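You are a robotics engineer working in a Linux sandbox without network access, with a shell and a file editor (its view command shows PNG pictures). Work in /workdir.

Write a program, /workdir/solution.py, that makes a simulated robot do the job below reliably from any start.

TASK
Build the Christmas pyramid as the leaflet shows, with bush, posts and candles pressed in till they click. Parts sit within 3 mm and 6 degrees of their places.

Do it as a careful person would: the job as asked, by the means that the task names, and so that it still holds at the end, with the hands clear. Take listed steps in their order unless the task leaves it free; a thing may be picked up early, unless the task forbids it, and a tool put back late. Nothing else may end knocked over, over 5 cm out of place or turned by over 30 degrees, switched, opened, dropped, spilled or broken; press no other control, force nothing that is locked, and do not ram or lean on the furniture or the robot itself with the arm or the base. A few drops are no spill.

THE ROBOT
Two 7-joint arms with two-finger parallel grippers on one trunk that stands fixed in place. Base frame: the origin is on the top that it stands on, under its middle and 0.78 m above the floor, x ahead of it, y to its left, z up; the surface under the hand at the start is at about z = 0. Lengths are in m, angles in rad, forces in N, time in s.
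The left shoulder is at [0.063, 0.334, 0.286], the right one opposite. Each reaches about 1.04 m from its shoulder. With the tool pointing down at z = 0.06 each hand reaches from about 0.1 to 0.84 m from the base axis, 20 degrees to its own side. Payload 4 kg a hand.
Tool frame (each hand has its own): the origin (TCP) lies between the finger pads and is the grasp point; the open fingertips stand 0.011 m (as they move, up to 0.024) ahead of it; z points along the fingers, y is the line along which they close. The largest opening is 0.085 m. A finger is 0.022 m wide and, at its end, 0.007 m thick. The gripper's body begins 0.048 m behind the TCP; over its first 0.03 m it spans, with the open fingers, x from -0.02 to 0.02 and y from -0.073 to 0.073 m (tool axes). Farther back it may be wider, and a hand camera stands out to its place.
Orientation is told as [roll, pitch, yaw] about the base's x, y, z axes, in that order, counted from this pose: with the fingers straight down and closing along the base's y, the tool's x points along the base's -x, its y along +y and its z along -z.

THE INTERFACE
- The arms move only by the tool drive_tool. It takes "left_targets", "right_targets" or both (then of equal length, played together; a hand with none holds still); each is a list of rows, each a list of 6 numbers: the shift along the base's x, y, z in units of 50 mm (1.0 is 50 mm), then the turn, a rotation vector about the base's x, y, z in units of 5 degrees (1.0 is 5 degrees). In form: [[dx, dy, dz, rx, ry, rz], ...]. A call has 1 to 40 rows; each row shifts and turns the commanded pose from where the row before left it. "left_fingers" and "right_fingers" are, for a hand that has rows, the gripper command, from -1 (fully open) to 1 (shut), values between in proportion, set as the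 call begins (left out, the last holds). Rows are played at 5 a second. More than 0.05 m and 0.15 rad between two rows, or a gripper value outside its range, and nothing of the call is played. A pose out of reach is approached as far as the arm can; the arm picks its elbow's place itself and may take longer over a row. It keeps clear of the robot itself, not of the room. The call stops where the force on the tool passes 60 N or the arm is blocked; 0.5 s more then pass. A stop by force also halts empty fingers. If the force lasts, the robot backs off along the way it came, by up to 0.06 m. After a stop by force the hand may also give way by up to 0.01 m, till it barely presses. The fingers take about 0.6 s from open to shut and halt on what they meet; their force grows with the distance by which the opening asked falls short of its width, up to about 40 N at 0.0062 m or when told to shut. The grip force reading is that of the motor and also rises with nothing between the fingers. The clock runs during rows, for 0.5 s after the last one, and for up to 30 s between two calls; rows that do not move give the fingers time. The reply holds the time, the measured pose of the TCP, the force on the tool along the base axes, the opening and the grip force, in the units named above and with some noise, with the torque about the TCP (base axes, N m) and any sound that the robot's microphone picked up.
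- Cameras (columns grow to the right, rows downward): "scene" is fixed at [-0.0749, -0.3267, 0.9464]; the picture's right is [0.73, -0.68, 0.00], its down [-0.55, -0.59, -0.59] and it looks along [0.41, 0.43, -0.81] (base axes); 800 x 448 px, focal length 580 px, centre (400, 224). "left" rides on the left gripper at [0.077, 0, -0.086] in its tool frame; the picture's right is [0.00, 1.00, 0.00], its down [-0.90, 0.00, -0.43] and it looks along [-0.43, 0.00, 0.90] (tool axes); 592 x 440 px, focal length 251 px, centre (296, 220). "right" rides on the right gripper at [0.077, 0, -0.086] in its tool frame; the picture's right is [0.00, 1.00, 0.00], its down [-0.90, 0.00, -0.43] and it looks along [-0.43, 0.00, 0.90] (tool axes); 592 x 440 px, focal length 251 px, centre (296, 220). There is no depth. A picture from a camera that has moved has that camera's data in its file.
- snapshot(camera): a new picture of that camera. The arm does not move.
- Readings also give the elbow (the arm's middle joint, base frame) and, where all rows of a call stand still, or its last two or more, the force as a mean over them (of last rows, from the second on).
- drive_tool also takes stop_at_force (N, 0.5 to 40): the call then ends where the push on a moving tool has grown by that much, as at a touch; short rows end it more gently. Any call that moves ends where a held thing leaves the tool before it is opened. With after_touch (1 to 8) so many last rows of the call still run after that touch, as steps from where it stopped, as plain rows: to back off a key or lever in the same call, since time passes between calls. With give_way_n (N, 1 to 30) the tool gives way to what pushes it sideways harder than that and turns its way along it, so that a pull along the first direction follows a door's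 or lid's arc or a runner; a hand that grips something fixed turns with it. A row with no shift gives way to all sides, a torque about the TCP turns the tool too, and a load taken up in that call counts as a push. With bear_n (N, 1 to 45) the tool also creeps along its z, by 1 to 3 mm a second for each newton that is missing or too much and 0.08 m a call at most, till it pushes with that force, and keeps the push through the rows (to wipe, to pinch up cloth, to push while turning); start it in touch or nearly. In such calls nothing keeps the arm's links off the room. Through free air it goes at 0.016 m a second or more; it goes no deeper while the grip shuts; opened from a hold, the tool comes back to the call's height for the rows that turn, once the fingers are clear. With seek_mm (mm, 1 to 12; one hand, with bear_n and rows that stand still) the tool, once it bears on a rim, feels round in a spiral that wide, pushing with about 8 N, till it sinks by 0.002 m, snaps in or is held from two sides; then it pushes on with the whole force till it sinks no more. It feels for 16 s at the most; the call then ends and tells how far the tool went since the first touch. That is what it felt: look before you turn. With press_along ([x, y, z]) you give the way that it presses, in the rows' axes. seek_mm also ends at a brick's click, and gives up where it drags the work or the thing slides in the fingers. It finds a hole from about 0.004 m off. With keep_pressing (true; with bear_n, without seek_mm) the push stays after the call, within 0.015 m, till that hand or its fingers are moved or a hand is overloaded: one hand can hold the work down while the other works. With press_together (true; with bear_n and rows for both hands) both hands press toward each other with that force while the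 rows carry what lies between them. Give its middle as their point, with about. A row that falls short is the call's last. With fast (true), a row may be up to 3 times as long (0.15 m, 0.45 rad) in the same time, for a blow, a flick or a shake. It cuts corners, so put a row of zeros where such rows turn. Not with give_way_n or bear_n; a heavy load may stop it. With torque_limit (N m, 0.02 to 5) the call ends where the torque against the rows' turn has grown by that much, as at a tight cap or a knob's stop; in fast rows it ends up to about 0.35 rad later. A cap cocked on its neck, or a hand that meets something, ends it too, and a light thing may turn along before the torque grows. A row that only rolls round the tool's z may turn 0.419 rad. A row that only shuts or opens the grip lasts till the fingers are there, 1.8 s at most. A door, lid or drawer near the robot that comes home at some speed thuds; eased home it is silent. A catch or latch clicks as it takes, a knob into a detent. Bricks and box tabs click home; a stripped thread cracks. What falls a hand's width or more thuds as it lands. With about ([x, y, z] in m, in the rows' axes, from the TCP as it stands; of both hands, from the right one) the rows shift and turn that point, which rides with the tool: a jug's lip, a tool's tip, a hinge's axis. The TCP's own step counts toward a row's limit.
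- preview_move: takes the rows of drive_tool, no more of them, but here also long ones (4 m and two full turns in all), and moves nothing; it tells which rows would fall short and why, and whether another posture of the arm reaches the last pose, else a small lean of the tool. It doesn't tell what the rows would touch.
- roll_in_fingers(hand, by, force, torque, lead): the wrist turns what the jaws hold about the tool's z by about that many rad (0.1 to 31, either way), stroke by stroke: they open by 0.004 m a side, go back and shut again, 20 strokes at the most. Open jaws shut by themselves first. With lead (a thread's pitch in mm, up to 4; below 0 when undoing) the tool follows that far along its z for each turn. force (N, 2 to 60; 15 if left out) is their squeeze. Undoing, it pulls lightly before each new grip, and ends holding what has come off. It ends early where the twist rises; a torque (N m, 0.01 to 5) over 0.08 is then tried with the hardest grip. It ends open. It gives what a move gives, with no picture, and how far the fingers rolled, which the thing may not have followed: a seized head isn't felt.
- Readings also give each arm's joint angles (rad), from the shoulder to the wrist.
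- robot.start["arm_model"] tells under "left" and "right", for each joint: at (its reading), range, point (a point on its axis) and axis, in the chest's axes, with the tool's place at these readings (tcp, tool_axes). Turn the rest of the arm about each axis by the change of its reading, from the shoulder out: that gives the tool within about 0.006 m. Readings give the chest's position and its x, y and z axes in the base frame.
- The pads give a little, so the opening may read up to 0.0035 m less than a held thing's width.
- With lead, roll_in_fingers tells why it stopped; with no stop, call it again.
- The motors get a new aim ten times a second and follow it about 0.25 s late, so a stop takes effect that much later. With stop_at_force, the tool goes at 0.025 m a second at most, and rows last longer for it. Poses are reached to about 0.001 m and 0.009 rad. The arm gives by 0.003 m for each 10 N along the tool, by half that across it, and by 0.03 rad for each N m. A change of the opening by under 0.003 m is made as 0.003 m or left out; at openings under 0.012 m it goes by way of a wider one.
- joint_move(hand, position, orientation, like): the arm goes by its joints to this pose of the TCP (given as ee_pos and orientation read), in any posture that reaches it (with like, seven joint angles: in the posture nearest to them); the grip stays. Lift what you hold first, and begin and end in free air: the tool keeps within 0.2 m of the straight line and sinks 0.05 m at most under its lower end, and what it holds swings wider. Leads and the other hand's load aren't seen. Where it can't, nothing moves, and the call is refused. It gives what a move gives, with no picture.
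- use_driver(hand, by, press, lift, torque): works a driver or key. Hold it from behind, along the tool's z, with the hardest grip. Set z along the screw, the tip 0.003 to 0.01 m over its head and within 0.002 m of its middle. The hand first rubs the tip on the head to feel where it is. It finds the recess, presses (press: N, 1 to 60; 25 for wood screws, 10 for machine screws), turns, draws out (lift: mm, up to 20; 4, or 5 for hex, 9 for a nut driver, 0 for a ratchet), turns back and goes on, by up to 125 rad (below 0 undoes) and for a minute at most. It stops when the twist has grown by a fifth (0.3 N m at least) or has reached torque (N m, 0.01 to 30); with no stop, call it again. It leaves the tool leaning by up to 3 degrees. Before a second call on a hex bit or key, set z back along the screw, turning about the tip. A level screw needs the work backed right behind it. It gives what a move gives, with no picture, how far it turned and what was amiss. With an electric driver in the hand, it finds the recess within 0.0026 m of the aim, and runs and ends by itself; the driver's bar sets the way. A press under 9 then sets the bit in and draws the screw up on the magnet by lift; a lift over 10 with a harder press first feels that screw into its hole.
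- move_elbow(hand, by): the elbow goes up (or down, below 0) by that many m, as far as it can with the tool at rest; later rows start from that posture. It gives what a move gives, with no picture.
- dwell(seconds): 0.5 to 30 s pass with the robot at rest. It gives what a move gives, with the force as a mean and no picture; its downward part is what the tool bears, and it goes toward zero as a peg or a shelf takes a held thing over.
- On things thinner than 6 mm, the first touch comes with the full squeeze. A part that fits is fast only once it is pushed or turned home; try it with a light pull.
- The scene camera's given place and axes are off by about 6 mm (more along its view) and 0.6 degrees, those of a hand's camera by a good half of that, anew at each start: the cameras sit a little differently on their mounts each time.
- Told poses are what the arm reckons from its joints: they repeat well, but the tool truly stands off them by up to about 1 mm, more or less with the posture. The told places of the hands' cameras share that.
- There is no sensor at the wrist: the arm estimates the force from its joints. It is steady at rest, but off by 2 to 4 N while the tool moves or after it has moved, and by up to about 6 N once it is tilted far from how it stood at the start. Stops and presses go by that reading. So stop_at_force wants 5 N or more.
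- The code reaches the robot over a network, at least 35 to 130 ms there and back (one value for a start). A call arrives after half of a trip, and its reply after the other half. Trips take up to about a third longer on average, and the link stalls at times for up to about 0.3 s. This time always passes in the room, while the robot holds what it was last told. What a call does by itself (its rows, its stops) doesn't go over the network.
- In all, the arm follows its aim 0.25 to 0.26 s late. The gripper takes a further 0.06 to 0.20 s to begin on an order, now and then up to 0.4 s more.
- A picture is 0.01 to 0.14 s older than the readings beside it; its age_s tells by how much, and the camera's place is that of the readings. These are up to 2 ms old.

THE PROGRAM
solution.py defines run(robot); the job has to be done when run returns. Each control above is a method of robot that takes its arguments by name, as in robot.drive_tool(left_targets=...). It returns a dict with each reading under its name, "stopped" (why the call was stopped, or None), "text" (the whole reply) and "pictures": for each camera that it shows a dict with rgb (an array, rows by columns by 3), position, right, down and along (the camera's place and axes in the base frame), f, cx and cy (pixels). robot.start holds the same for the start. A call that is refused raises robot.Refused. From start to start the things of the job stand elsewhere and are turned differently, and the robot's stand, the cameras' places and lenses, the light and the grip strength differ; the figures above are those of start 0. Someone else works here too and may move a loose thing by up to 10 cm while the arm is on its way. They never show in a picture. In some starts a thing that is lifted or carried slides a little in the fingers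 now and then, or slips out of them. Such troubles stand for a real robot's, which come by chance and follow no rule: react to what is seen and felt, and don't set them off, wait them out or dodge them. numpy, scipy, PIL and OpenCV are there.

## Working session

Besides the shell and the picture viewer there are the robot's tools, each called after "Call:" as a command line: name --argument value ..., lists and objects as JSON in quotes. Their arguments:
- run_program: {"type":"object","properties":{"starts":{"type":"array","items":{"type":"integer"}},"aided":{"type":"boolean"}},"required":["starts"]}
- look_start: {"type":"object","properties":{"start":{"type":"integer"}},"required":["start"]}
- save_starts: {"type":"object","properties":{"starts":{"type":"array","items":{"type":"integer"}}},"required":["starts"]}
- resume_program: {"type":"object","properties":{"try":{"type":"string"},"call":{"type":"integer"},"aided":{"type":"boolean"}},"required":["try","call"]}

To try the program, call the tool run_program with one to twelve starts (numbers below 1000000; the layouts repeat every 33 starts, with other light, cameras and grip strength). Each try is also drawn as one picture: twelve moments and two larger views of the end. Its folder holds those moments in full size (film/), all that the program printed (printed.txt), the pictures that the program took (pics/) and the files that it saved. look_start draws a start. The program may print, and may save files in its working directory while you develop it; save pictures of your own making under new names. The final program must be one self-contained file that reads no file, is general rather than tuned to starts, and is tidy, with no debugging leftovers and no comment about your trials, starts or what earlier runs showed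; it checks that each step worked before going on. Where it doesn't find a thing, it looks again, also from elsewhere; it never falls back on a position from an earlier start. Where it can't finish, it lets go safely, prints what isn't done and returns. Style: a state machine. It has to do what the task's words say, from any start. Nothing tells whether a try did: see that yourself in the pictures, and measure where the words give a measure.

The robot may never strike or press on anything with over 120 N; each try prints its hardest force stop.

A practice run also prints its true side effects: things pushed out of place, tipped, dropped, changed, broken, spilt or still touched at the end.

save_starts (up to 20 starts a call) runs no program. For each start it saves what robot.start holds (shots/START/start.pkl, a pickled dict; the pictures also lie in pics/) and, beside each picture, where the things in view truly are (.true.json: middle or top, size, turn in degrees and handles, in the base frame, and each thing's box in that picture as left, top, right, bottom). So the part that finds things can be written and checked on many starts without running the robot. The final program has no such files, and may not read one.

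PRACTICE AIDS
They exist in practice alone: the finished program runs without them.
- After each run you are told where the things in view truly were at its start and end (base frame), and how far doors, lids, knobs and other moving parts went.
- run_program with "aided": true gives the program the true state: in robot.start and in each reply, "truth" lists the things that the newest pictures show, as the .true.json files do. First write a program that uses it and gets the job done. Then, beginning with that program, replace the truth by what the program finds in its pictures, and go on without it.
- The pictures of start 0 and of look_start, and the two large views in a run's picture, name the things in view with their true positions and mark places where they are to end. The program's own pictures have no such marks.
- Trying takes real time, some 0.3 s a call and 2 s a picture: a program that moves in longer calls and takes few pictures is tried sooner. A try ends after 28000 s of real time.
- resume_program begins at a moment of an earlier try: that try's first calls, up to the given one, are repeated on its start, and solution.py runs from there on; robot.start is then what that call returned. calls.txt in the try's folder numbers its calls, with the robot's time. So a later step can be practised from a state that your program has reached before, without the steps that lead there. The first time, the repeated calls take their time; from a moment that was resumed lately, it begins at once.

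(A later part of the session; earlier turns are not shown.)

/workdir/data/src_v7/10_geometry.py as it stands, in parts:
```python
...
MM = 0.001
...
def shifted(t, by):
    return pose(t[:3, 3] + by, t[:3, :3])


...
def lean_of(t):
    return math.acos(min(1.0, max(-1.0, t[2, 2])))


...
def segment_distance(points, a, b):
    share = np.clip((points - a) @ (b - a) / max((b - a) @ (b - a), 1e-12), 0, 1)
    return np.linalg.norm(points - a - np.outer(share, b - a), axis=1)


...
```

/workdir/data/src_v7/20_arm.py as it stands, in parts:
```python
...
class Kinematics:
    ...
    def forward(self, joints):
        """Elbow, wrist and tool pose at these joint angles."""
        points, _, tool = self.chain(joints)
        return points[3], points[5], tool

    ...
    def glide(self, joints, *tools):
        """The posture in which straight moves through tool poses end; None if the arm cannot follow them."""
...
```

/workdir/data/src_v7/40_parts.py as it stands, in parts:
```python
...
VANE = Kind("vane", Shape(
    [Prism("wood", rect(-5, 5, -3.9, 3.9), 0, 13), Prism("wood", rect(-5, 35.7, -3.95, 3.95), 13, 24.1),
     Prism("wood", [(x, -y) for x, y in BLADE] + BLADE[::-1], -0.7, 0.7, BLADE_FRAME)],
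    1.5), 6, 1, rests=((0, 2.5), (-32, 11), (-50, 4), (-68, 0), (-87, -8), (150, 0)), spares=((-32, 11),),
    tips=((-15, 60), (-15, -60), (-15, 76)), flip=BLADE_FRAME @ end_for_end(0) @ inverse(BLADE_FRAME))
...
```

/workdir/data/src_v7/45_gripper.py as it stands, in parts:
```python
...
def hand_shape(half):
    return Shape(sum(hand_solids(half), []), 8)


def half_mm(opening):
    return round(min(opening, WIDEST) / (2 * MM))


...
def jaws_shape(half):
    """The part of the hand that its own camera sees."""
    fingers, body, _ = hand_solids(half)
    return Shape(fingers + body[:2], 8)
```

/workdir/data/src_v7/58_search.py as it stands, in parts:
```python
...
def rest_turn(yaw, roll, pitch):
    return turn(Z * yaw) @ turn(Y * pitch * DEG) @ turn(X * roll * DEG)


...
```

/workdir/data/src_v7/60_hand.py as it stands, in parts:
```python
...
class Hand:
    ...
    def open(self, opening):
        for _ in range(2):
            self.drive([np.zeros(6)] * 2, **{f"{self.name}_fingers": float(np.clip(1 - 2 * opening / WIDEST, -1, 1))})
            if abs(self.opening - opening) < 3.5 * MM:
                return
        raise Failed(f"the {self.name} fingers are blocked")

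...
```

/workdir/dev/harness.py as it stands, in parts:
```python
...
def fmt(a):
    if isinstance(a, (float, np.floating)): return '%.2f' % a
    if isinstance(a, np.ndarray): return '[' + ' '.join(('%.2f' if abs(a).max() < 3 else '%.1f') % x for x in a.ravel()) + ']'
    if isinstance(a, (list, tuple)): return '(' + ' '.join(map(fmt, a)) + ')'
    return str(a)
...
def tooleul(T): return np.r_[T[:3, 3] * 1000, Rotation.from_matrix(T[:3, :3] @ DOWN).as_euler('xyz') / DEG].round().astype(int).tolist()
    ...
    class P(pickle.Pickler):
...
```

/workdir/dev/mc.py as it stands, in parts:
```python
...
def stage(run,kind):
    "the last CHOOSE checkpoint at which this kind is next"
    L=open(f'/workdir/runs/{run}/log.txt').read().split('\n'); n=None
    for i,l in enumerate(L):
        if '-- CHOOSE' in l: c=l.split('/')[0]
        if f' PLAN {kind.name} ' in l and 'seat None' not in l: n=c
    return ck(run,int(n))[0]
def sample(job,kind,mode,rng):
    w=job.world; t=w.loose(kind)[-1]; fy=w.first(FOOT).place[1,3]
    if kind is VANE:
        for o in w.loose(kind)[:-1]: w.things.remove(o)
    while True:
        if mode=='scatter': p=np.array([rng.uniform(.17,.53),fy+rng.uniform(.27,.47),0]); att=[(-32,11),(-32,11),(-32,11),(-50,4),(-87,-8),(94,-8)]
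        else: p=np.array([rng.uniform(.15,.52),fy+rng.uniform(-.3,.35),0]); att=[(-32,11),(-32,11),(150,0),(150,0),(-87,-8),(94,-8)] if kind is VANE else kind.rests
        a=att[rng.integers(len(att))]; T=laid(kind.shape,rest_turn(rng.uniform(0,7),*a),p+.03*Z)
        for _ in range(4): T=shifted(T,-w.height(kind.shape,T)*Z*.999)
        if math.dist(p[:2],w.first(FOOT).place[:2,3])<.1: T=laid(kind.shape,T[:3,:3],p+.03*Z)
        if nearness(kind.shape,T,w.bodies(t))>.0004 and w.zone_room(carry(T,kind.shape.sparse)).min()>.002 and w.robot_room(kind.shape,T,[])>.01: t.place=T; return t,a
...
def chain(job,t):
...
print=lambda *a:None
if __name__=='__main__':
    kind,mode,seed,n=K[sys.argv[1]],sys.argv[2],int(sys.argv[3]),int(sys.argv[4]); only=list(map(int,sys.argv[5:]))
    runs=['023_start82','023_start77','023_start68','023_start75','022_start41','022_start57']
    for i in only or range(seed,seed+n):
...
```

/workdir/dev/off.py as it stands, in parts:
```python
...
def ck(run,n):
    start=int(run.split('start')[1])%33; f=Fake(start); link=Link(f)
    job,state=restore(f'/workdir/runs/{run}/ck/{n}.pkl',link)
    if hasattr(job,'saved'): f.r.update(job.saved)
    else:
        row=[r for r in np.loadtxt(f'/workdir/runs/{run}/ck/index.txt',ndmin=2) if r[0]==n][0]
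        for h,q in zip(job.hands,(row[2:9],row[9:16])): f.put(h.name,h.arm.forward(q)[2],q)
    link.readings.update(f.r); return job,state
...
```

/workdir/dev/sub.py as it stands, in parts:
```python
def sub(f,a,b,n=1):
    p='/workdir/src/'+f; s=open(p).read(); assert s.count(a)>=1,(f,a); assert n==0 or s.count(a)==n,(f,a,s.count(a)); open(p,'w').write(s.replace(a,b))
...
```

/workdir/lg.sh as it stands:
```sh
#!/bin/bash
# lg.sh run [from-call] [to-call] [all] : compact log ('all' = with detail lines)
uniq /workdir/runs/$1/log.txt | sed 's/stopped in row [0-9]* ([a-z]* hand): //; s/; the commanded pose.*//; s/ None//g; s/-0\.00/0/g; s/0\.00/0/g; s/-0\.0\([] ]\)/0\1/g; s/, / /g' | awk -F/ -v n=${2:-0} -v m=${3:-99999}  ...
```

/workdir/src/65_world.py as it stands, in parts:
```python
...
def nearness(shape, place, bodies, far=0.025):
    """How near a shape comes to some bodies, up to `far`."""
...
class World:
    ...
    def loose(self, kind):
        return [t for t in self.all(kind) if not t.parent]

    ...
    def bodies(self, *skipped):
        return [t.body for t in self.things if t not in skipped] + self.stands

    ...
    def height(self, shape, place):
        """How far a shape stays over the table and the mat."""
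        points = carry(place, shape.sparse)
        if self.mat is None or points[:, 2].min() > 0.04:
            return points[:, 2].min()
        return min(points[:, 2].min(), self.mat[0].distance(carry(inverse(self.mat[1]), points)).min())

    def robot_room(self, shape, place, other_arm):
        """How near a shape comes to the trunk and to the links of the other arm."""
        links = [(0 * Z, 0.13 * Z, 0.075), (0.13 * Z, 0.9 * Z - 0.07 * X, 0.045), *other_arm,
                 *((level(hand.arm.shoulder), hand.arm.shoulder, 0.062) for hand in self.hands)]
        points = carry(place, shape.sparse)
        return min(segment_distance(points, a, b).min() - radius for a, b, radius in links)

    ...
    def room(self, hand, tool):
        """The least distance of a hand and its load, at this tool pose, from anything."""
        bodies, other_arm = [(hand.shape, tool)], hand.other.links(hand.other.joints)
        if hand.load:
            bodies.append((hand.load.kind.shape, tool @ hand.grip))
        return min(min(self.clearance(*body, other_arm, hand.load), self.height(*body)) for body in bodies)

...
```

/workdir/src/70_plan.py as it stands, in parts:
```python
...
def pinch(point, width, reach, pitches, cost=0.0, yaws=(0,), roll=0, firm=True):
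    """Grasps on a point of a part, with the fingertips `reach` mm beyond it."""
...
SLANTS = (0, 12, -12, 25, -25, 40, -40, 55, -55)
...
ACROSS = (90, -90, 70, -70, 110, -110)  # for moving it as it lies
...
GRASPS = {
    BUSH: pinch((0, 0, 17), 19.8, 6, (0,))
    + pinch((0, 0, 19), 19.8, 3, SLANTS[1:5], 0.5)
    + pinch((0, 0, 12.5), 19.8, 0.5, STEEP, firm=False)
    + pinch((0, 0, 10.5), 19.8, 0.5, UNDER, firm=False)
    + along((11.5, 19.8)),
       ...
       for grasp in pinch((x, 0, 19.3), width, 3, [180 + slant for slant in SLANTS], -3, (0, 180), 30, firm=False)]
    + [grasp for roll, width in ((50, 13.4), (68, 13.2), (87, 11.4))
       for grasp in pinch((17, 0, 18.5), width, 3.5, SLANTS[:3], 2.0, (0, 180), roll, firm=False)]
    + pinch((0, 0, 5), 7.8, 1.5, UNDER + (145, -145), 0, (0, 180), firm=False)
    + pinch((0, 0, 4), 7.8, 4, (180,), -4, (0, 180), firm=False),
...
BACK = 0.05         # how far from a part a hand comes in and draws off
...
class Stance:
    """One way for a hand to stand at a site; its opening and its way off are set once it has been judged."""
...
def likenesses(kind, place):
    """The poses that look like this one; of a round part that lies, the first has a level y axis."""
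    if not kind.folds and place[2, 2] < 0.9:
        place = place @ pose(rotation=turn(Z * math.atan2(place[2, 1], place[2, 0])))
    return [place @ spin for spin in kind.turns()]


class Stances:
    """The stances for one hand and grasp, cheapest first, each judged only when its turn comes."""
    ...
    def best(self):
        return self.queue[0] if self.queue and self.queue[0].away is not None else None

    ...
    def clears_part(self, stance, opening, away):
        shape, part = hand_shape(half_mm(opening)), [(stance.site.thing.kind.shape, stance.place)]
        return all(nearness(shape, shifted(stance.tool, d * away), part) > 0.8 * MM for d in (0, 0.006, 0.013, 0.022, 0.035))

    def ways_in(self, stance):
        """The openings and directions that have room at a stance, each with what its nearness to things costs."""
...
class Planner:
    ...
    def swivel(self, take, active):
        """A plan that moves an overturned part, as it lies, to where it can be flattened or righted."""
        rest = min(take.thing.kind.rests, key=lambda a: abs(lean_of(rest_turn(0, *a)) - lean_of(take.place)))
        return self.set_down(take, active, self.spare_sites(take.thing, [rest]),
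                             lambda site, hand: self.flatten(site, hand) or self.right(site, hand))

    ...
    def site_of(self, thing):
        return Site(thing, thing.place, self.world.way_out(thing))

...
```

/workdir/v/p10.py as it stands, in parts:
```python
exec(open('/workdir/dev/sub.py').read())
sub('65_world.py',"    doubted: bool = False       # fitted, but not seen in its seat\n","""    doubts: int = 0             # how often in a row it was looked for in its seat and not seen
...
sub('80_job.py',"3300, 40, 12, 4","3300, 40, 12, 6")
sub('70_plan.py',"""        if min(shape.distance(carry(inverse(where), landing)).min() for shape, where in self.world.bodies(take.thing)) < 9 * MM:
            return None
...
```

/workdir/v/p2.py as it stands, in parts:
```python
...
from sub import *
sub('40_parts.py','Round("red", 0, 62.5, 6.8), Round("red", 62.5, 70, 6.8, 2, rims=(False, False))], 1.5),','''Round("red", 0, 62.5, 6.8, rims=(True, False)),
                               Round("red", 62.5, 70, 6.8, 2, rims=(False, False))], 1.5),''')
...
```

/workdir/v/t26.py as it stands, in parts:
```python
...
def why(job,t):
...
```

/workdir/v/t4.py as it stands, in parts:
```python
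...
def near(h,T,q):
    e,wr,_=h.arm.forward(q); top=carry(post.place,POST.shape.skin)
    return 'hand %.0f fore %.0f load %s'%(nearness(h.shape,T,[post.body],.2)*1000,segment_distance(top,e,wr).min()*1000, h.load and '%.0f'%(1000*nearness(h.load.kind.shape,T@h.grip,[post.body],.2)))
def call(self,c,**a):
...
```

```bash
cd /workdir && cat > v/p11.py <<'E'
exec(open('/workdir/dev/sub.py').read())
sub('70_plan.py',"((50, 13.4), (68, 13.2), (87, 11.4))","((50, 13.4), (68, 13.2), (87, 11.4), (-92, 11.4))")
sub('70_plan.py',"""       for grasp in pinch((17, 0, 18.5), width, 3.5, SLANTS[:3], 2.0, (0, 180), roll, firm=False)]
""","""       for grasp in pinch((17, 0, 18.5), width, 2.5, SLANTS[:7], 2.0, (0, 180), roll, firm=False)]
    + pinch((0, 0, 0), 10, 2, ACROSS, 0.5, (90, 270), firm=False)
""")
E
python3 v/p11.py; ./build.sh dev;  python3 dev/mc.py vane scatter 0 0 6 130 148 &  python3 dev/mc.py vane drop 0 0 60 74 129 130 146 147 > v/d1.txt; wait; cat v/d1.txt; cat > v/t28.py <<'E'
exec(open('/workdir/dev/mc.py').read().replace("if __name__=='__main__'","if 0")); exec(open('/workdir/v/t26.py').read().split('\n',1)[1].split('if __name__')[0])
runs=['023_start82','023_start77','023_start68','023_start75','022_start41','022_start57']
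for i in map(int,sys.argv[2:]):
    job=stage(runs[i%6],VANE); t,a=sample(job,VANE,sys.argv[1],np.random.default_rng(i)); builtins.print(i,a,end=' '); why(job,t)
E
python3 v/t28.py scatter 6 130 148 | cut -c1-300; python3 v/t28.py drop 60 74 129 130 146| cut -c1-300
```

```text
2670 solution.py
6 [397, 423, 16, 94, -8, 150] fy 0.12 DEAD 1s
130 [383, 407, 14, -87, -8, 163] fy 0.12 DEAD 1s
148 [416, 547, 16, 94, -8, -91] fy 0.12 tip fit 1s
60 [223, -178, 16, 94, -8, 37] fy 0.12 DEAD 1s
74 [497, 5, 16, 94, -8, -92] fy -0.08 DEAD 7s
129 [245, -242, 14, -87, -8, -2] fy -0.08 move flat move fit 3s
130 [367, -128, 14, -87, -8, 163] fy 0.12 move flat fit 2s
146 [368, -324, 16, 94, -8, 16] fy -0.08 DEAD 1s
147 [396, -222, 32, 150, 0, 40] fy -0.08 move tip fit 5s
6 (94, -8) {('left', 'table'): 52, ('left', 'ways'): 2, ('right', 'table'): 52, ('right', 'across'): 10} [('l', 17, 22, 18, -92, 0, 0, 0.0), ('l', 22, 21, 18, -92, 0, -12, 0.3), ('l', 26, 20, 18, -92, -1, -25, 0.3), ('l', 17, 22, 18, 92, 0, -180, 0.0), ('l', 22, 21, 18, 92, 0, 168, 0.3), ('l', 26, 2
130 (-87, -8) {('left', 'table'): 66, ('left', 'things'): 6, ('left', 'ik'): 2, ('right', 'table'): 66, ('right', 'across'): 8} []
148 (94, -8) {('left', 'table'): 42, ('left', 'ways'): 8, ('right', 'table'): 42, ('right', 'across'): 20} [('l', 17, 22, 18, -92, 0, 0, 0.0), ('l', 22, 21, 18, -92, 0, -12, 0.3), ('l', 26, 20, 18, -92, -1, -25, 0.3), ('l', 31, 17, 18, -92, -1, -40, 1.1), ('l', 17, 22, 18, 92, 0, -180, 0.0), ('l', 2
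60 (94, -8) {('left', 'table'): 52, ('left', 'robot'): 2, ('right', 'table'): 52, ('right', 'ik'): 6} [('l', 17, 22, 18, -92, 0, 0, 0.0), ('l', 22, 21, 18, -92, 0, -12, 0.0), ('l', 26, 20, 18, -92, -1, -25, 0.0), ('l', 17, 22, 18, 92, 0, -180, 0.0), ('l', 22, 21, 18, 92, 0, 168, 0.0), ('l', 26, 20, 
74 (94, -8) {('left', 'table'): 50, ('left', 'things'): 7, ('left', 'ways'): 1, ('left', 'zone'): 4, ('right', 'table'): 50, ('right', 'things'): 7, ('right', 'ways'): 1, ('right', 'zone'): 4} []
129 (-87, -8) {('left', 'table'): 66, ('left', 'across'): 8, ('right', 'table'): 66, ('right', 'ik'): 4, ('right', 'things'): 3} [('r', 22, -21, 20, 87, 1, 12, 1.7)]
130 (-87, -8) {('left', 'table'): 66, ('left', 'ways'): 6, ('right', 'table'): 66, ('right', 'ways'): 6} [('l', 22, -21, 20, 87, 1, 12, 0.0), ('l', 22, -21, 20, -87, -1, -168, 0.0), ('r', 22, -21, 20, 87, 1, 12, 0.4), ('r', 22, -21, 20, -87, -1, -168, 0.4)]
146 (94, -8) {('left', 'table'): 52, ('left', 'across'): 10, ('right', 'table'): 52, ('right', 'ik'): 2} [('r', 17, 22, 18, -92, 0, 0, 0.5), ('r', 22, 21, 18, -92, 0, -12, 0.1), ('r', 26, 20, 18, -92, -1, -25, 0.2), ('r', 17, 22, 18, 92, 0, -180, 0.5), ('r', 22, 21, 18, 92, 0, 168, 0.1), ('r', 26, 2/workdir/v/t28.py:4: UserWarning: Gimbal lock detected. Setting third angle to zero since it is not possible to uniquely determine all angles.
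  job=stage(runs[i%6],VANE); t,a=sample(job,VANE,sys.argv[1],np.random.default_rng(i)); builtins.print(i,a,end=' '); why(job,t)
/workdir/v/t28.py:4: UserWarning: Gimbal lock detected. Setting third angle to zero since it is not possible to uniquely determine all angles.
  job=stage(runs[i%6],VANE); t,a=sample(job,VANE,sys.argv[1],np.random.default_rng(i)); builtins.print(i,a,end=' '); why(job,t)
```

```bash
cd /workdir && cat > v/p12.py <<'E'
exec(open('/workdir/dev/sub.py').read())
sub('40_parts.py',"(-87, -8), (150, 0))","(-87, -8), (94, -8), (150, 0))")
sub('70_plan.py',"rest = min(take.thing.kind.rests, key=lambda a: abs(lean_of(rest_turn(0, *a)) - lean_of(take.place)))","rest = max(take.thing.kind.rests, key=lambda a: rest_turn(0, *a)[2] @ likenesses(take.thing.kind, take.place)[0][2, :3])")
E
grep -n "def rest_turn" -A4 src/*.py | cut -c1-150; python3 v/p12.py; ./build.sh dev; sed -i 's/rng.uniform(.17,.53),fy+rng.uniform(.27,.47)/rng.uniform(.165,.535),fy+rng.uniform(.27,.48)/' dev/mc.py; python3 - <<'E'
exec(open('/workdir/dev/mc.py').read().replace("if __name__=='__main__'","if 0"))
for run,n in (('023_start70',696),('023_start79',859)):
    job,st=ck(run,n)
    if st.name=='FIND': job.views=[]
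    builtins.print(run,chain(job,job.world.loose(VANE)[0]))
E
(timeout 500 python3 dev/mc.py vane scatter 200 200 > v/mc1.txt 2>&1 &); timeout 500 python3 dev/mc.py vane scatter 400 200 > v/mc2.txt 2>&1; cat v/mc1.txt v/mc2.txt | sed 's/.*fy [^ ]* //; s/ [0-9]*s$//' | sort | uniq -c | sort -rn; grep -h "DEAD\|LOOP" v/mc1.txt v/mc2.txt
```

```text
src/58_search.py:15:def rest_turn(yaw, roll, pitch):
src/58_search.py-16-    return turn(Z * yaw) @ turn(Y * pitch * DEG) @ turn(X * roll * DEG)
src/58_search.py-17-
src/58_search.py-18-
src/58_search.py-19-@functools.cache
2670 solution.py
023_start70 ['DEAD']
023_start79 ['move', 'tip', 'fit']
    176 fit
     68 flat fit
     29 move fit
     25 flat tip fit
     25 flat move tip fit
     13 flat move fit
      8 move flat tip fit
      7 move flat fit
      4 DEAD
      2 tip fit
      2 flat tip move fit
      2 flat move tip move fit
      1 move flat move tip fit
      1 /workdir/dev/mc.py:31: UserWarning: Gimbal lock detected. Setting third angle to zero since it is not possible to uniquely determine all angles.
      1   st=job.on_choose()
413 [134, 280, 16, 94, -8, 31] fy -0.08 DEAD 0s
464 [136, 283, 16, 94, -8, 27] fy -0.08 DEAD 0s
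483 [255, 253, 16, 94, -8, -165] fy -0.08 DEAD 0s
539 [203, 242, 14, -87, -8, 111] fy -0.08 DEAD 0s
```

```bash
cd /workdir && grep "PLAN vane\|REFUSED\|not done\|built" runs/020_start4/log.txt | cut -c1-170 | tail -8; cat > v/t29.py <<'E'
exec(open('/workdir/dev/mc.py').read().replace("if __name__=='__main__'","if 0"))
job,st=ck('023_start70',696); w,P=job.world,job.planner; t=w.loose(VANE)[0]; site=P.site_of(t)
for h in job.hands:
  for g in GRASPS[VANE]:
    tool=t.place@g.tool
    if tool[2,2]>=-.35 or w.height(jaws_shape(half_mm(g.width)),tool)<=1.2*MM: continue
    q,c=h.arm.best(tool)
    if c>8: continue
    S=Stances(P,h,g,[site]); stn=Stance(c,site,t.place,tool); sh=hand_shape(half_mm(g.width)); ways=list(S.ways_in(stn))
    e,wr,_=h.arm.forward(q); sp=np.linspace(e,wr,12); up=np.linspace(h.arm.shoulder,e,12)[3:]
    L=[(0*Z,.13*Z,.075),(.13*Z,.9*Z-.07*X,.045),*h.other.parked_links]
    builtins.print(h.name[0],(g.point*1000).round()[0],tooleul(tool),fmt(q[3:6]),'things %.0f robot %.0f'%(1000*nearness(sh,tool,w.bodies(t)),1000*w.robot_room(sh,tool,h.other.parked_links)),'fore %.0f'%(1000*min(segment_distance(sp,a,b).min()-r-.06 for a,b,r in L)),len(ways), [h.arm.glide(q,shifted(tool,by)) is None for by in (-BACK*tool[:3,2],.075*Z)])
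E
python3 v/t29.py 2>&1 | grep -v "^r .* 0 \[" | head -30
```

```text
924/1840 PLAN vane left seat 2 cost 0.98 1.51 grasp (19 0 41 0 12 0) take (385 150 50 1 15 0) 24 put (381 -47 231 0 11 59) 24
953/1883 PLAN vane left seat 5 cost 0.96 0.76 grasp (19 0 41 0 -12 180) take (386 217 49 1 -16 -180) 24 put (340 -113 231 0 -12 58) 24
983/1930 PLAN vane right seat 3 cost 0.40 1.92 grasp (14 0 41 0 0 180) take (362 348 35 28 -9 -22) 24 put (343 -52 232 1 1 -62) 24
1015/1983 PLAN vane right seat 0 cost 0.96 0.94 grasp (19 0 41 0 12 0) take (226 151 49 -2 14 1) 24 put (378 -114 232 0 11 -62) 18
1044/2024 PLAN vane right seat 1 cost 0.90 1.75 grasp (19 0 41 0 12 0) take (225 216 49 -2 16 0) 24 put (399 -82 232 0 11 -2) 18
1090/2140 PLAN vane left seat 4 cost 1.71 2.31 grasp (29 0 36 0 -40 180) take (156 300 32 32 -40 -173) 24 put (312 -80 226 0 -39 -1) 24
1100/2157 PLAN vane left seat 4 cost 3.58 2.42 grasp (29 0 36 0 -40 180) take (157 299 32 32 -40 -173) 24 put (312 -80 226 0 -39 -1) 24
1111/2172 PLAN vane left seat 4 cost 5.51 2.42 grasp (29 0 36 0 -40 180) take (159 298 32 32 -40 -175) 24 put (312 -80 226 0 -39 -1) 24
l 14.0 [148, 304, 31, -48, 24, 5] [2.46 -0.48 0.65] things 25 robot -31 fore 451 0 [False, False]
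l 14.0 [148, 304, 31, 48, -24, -175] [2.46 -0.48 0.65] things 25 robot -6 fore 451 0 [False, False]
l 14.0 [148, 306, 32, -48, 24, 5] [2.45 -0.47 0.66] things 25 robot -29 fore 454 0 [False, False]
l 14.0 [153, 306, 29, -54, 34, -8] [2.26 -0.35 0.88] things 23 robot 5 fore 479 0 [False, False]
l 14.0 [148, 306, 32, 48, -24, -175] [2.45 -0.47 0.66] things 25 robot -4 fore 454 0 [False, False]
l 14.0 [153, 306, 29, 54, -34, 172] [2.26 -0.35 0.88] things 23 robot 16 fore 479 0 [False, False]
l 17.0 [162, 294, 33, 10, 46, 30] [2.28 0.23 0.82] things 8 robot 17 fore 397 0 [False, False]
l 17.0 [162, 294, 33, -10, -46, -150] [2.28 -0.20 0.82] things 8 robot 17 fore 397 0 [False, False]
l 17.0 [160, 286, 35, 29, 29, 35] [2.33 -0.06 0.73] things 8 robot 18 fore 314 0 [False, False]
l 17.0 [163, 289, 31, 34, 41, 45] [2.17 -0.11 0.94] things 2 robot 19 fore 370 0 [False, False]
l 17.0 [160, 286, 35, -29, -29, -145] [2.33 -0.06 0.73] things 8 robot 18 fore 314 0 [False, False]
l 17.0 [163, 289, 31, -34, -41, -135] [2.17 -0.11 0.94] things 2 robot 19 fore 370 0 [False, False]
l 17.0 [158, 278, 33, 46, 15, 32] [2.22 0.09 0.87] things 14 robot 19 fore 227 0 [False, False]
l 17.0 [162, 281, 31, 49, 24, 42] [2.13 0.02 0.99] things 5 robot 21 fore 286 0 [False, False]
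l 17.0 [139, 274, 31, 48, -22, -5] [2.39 0.42 0.72] things 25 robot -39 fore -41 0 [False, False]
l 17.0 [158, 278, 33, -46, -15, -148] [2.22 0.09 0.87] things 14 robot 19 fore 227 0 [False, False]
l 17.0 [162, 281, 31, -49, -24, -138] [2.13 0.02 0.99] things 5 robot 21 fore 286 0 [False, False]
l 17.0 [139, 274, 31, -48, 22, 175] [2.39 0.42 0.72] things 25 robot -39 fore -41 0 [False, False]
```

```bash
cd /workdir && ./lg.sh 020_start4 1090 1200 | cut -c1-130 | grep -v "PLAN\|^[0-9/]* hub" | head -12; cat > v/t30.py <<'E'
exec(open('/workdir/dev/mc.py').read().replace("if __name__=='__main__'","if 0"))
job,st=ck('023_start70',696); w,P=job.world,job.planner; t=w.loose(VANE)[0]; site=P.site_of(t); builtins.print('rise',site.rise)
for h in job.hands:
  for g in GRASPS[VANE]:
    tool=t.place@g.tool
    if tool[2,2]>=-.35 or w.height(jaws_shape(half_mm(g.width)),tool)<=1.2*MM: continue
    q,c=h.arm.best(tool); sh=hand_shape(half_mm(g.width)); L=h.other.parked_links
    if c>8 or w.robot_room(sh,tool,L)<0.004 or nearness(sh,tool,w.bodies(t))<.0015: continue
    S=Stances(P,h,g,[site]); stn=Stance(c,site,t.place,tool)
    builtins.print(h.name[0],(g.point*1000).round()[0],tooleul(tool),'rob',[round(1000*w.robot_room(hand_shape(20),shifted(tool,u*Z),L)) for u in (0,.03,.06,.1)],'room',[[round(1000*S.room(stn,g.width+2*s,[d*a for d in (0,.015,.03,BACK)]))*S.clears_part(stn,g.width+2*s,a) for a in (Z,-tool[:3,2])] for s in (.008,.005,.003)],len(list(S.ways_in(stn))))
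E
python3 v/t30.py 2>&1 | head -30
```

```text
1098/2154 FAILED GRASP the fingers missed the vane
1108/2167 FAILED GRASP the fingers missed the vane
1114/2175 FAILED APPROACH the left hand has no clear way
1120/2191 FLATTEN right (217 297 51 0 20 -112) [131.3 295.6 33.3 137.7 5.2 22.8] (truth [1.1 -6.1 -5.7] -62.00 44)
1130/2221 turntable 0.70 178.82 [360.3 -81.1 57.1 0.7 -0.1 -77.0] (truth [-1.15 -1.87 -0.12] 12.00 1)
1130/2221 seat? spruce 2 False 0.27 45.07 [-1.80 -1.69 -0.11 0.73 0.88 0.01] (truth [11.0 -28.0 -52.4] 33.00 103)
1130/2221 seat? vane 3 False 0.21 85.55 [0.43 0.89 -0.85 -0.06 -0.93 -1.50] (truth [-24.7 -22.1 -0.1] 52.00 5)
1130/2221 found vane (0.86 0.46 0.23) ((138 273 0 -23 4 24) (302 430 4 -91 -10 -8))
1138/2252 foot 0.51 158.15 [361.1 -81.7 9.5 0.0 0 -1.2]
1138/2252 seat? spruce 2 False 0.24 52.92 [1.1 0.4 -0.5 -1.0 3.4 0] (truth [-9.1 -58.1 0.4] 177.00 20)
1138/2252 found vane (0.30 0.29) ((492 316 4 -63 -2 -90))
1160/2293 foot 0.47 1471.90 [359.7 -81.8 9.1 0.0 0 -1.0]
rise 0.025
l 14.0 [153, 306, 29, -54, 34, -8] rob [5, 5, 5, 5] room [[0, 0], [0, 0], [0, 0]] 0
l 14.0 [153, 306, 29, 54, -34, 172] rob [7, 7, 7, 7] room [[0, 0], [0, 0], [0, 0]] 0
l 17.0 [162, 294, 33, 10, 46, 30] rob [9, 9, 9, 9] room [[0, 0], [0, 0], [0, 0]] 0
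l 17.0 [162, 294, 33, -10, -46, -150] rob [9, 9, 9, 9] room [[0, 0], [0, 0], [0, 0]] 0
l 17.0 [160, 286, 35, 29, 29, 35] rob [11, 11, 11, 11] room [[0, 0], [0, 0], [0, 0]] 0
l 17.0 [163, 289, 31, 34, 41, 45] rob [13, 13, 13, 13] room [[0, 0], [0, 0], [0, 0]] 0
l 17.0 [160, 286, 35, -29, -29, -145] rob [11, 11, 11, 11] room [[0, 0], [0, 0], [0, 0]] 0
l 17.0 [163, 289, 31, -34, -41, -135] rob [13, 13, 13, 13] room [[0, 0], [0, 0], [0, 0]] 0
l 17.0 [158, 278, 33, 46, 15, 32] rob [14, 14, 14, 14] room [[0, 0], [0, 0], [0, 0]] 0
l 17.0 [162, 281, 31, 49, 24, 42] rob [16, 16, 16, 16] room [[0, 0], [0, 0], [0, 0]] 0
l 17.0 [158, 278, 33, -46, -15, -148] rob [14, 14, 14, 14] room [[0, 0], [0, 0], [0, 0]] 0
l 17.0 [162, 281, 31, -49, -24, -138] rob [16, 16, 16, 16] room [[0, 0], [0, 0], [0, 0]] 0
r 17.0 [154, 290, 38, -8, -18, -155] rob [7, 7, 7, 7] room [[0, 0], [0, 0], [0, 0]] 0
r 17.0 [160, 286, 35, 29, 29, 35] rob [11, 11, 11, 11] room [[0, 0], [0, 0], [0, 0]] 0
r 17.0 [163, 289, 31, 34, 41, 45] rob [13, 13, 13, 13] room [[0, 0], [0, 0], [0, 0]] 0
r 17.0 [160, 286, 35, -29, -29, -145] rob [11, 11, 11, 11] room [[0, 0], [0, 0], [0, 0]] 0
r 17.0 [163, 289, 31, -34, -41, -135] rob [13, 13, 13, 13] room [[0, 0], [0, 0], [0, 0]] 0
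r 17.0 [158, 278, 33, 46, 15, 32] rob [14, 14, 14, 14] room [[0, 0], [0, 0], [0, 0]] 0
r 17.0 [162, 281, 31, 49, 24, 42] rob [16, 16, 16, 16] room [[0, 0], [0, 0], [0, 0]] 0
r 17.0 [158, 278, 33, -46, -15, -148] rob [14, 14, 14, 14] room [[0, 0], [0, 0], [0, 0]] 0
r 17.0 [162, 281, 31, -49, -24, -138] rob [16, 16, 16, 16] room [[0, 0], [0, 0], [0, 0]] 0
```

```bash
cd /workdir && cat > v/t30.py <<'E'
exec(open('/workdir/dev/mc.py').read().replace("if __name__=='__main__'","if 0"))
job,st=ck('023_start70',696); w,P=job.world,job.planner; t=w.loose(VANE)[0]; site=P.site_of(t)
G=[g for x in (14,17,20) for roll in (43,50) for reach in (2.5,4) for g in pinch((x,0,18.5),13.4,reach,(0,12,25,-25,40,-40,50,-50),0,(0,180),roll)]+[g for x in (36,45,55) for g in pinch((x,0,19.3),22.4+(x+11-30)*.344,3,SLANTS,0,(0,180),30)]
for h in job.hands:
  for g in G:
    tool=t.place@g.tool
    if tool[2,2]>=-.35 or w.height(jaws_shape(half_mm(g.width)),tool)<=1.2*MM: continue
    q,c=h.arm.best(tool); sh=hand_shape(half_mm(g.width)); L=h.other.parked_links
    if c>8 or w.robot_room(sh,tool,L)<0.004 or nearness(sh,tool,w.bodies(t))<.0015: continue
    S=Stances(P,h,g,[site]); stn=Stance(c,site,t.place,tool); o=g.width+.008; so=hand_shape(half_mm(o))
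    if abs(tooleul(tool)[5])<90: continue
    builtins.print(h.name[0],(g.point*1000).round()[0],tooleul(tool),'h %.1f thing %.1f part %.1f'%(1000*w.height(so,tool),1000*nearness(so,tool,w.bodies(t)),1000*nearness(so,tool,[t.body])),len(list(S.ways_in(stn))))
E
python3 v/t30.py 2>&1 | head -40
```

```text
l 14.0 [158, 295, 33, 0, -46, -156] h 2.2 thing 10.4 part 0.5 1
l 14.0 [160, 296, 30, -1, -56, -156] h -2.3 thing 4.0 part -0.0 0
l 14.0 [157, 294, 32, 0, -46, -156] h 3.2 thing 10.1 part 0.5 1
l 14.0 [159, 295, 30, -1, -56, -156] h -3.2 thing 4.0 part -0.0 0
l 14.0 [155, 291, 37, -8, -31, -153] h 0.7 thing 14.7 part 1.3 0
l 14.0 [159, 293, 33, -10, -46, -150] h 2.9 thing 8.2 part 0.8 2
l 14.0 [161, 294, 30, -13, -56, -147] h -4.9 thing 2.5 part 0.1 0
l 14.0 [154, 290, 35, -8, -31, -153] h 1.5 thing 14.7 part 1.3 1
l 14.0 [158, 292, 32, -10, -46, -150] h 3.9 thing 7.3 part 0.8 4
l 14.0 [160, 294, 29, -13, -56, -147] h -5.8 thing 2.7 part 0.1 0
l 17.0 [161, 296, 33, 0, -46, -156] h -0.6 thing 8.1 part -0.4 0
l 17.0 [163, 297, 30, -1, -56, -156] h -2.7 thing 3.2 part -0.6 0
l 17.0 [160, 295, 32, 0, -46, -156] h 0.4 thing 8.1 part -0.4 0
l 17.0 [162, 296, 29, -1, -56, -156] h -3.5 thing 3.2 part -0.6 0
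l 17.0 [162, 294, 33, -10, -46, -150] h 0.1 thing 5.9 part 0.1 0
l 17.0 [164, 295, 30, -13, -56, -147] h -5.3 thing 1.0 part -0.4 0
l 17.0 [160, 294, 32, -10, -46, -150] h 1.2 thing 5.9 part 0.1 0
l 17.0 [162, 295, 29, -13, -56, -147] h -6.1 thing 1.0 part -0.4 0
l 20.0 [164, 297, 29, -1, -56, -156] h -3.8 thing 1.3 part -0.8 0
r 14.0 [154, 293, 37, 0, -31, -156] h 1.6 thing 16.4 part 1.7 0
r 14.0 [153, 293, 36, 0, -31, -156] h 0.8 thing 16.4 part 1.7 0
r 14.0 [155, 291, 37, -8, -31, -153] h 0.7 thing 14.7 part 1.3 0
r 14.0 [154, 290, 35, -8, -31, -153] h 1.5 thing 14.7 part 1.3 1
```

```bash
cd /workdir && ls && wc -l src/*.py && cat build.sh && grep -n "GRASPS" src/*.py | head
```

```text
build.sh
data
dev
ev.sh
lg.sh
m.py
mont.py
o
pics
runs
shots
solution.py
src
start0
tab.py
v
   119 src/10_geometry.py
   102 src/20_arm.py
   163 src/30_shapes.py
    82 src/40_parts.py
    55 src/45_gripper.py
   205 src/50_vision.py
    28 src/55_calibrate.py
   194 src/58_search.py
   162 src/60_hand.py
   335 src/65_world.py
   384 src/70_plan.py
   193 src/75_measure.py
   556 src/80_job.py
  2578 total
#!/bin/bash
# build.sh            final program
# build.sh dev [stop after N fitted parts [extra.py]]     (resume finds its checkpoint by itself)
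cd /workdir
if [ "$1" = dev ]; then
  cat src/*.py dev/harness.py $3 > solution.py
  echo "STOP=${2:-99}" >> solution.py
else cat src/*.py | grep -v '#dev$' > solution.py; fi
python3 -c "import ast;ast.parse(open('solution.py').read())" && wc -l solution.py
src/70_plan.py:83:GRASPS = {
src/70_plan.py:295:        grasps = grasps or [grasp for grasp in GRASPS[takes[0].thing.kind] if grasp.firm or puts[0].seat is None]
src/70_plan.py:354:            count = sum(bool(self.stance(hand, grasp, [take])) for grasp in GRASPS[thing.kind] for hand in world.hands)
```

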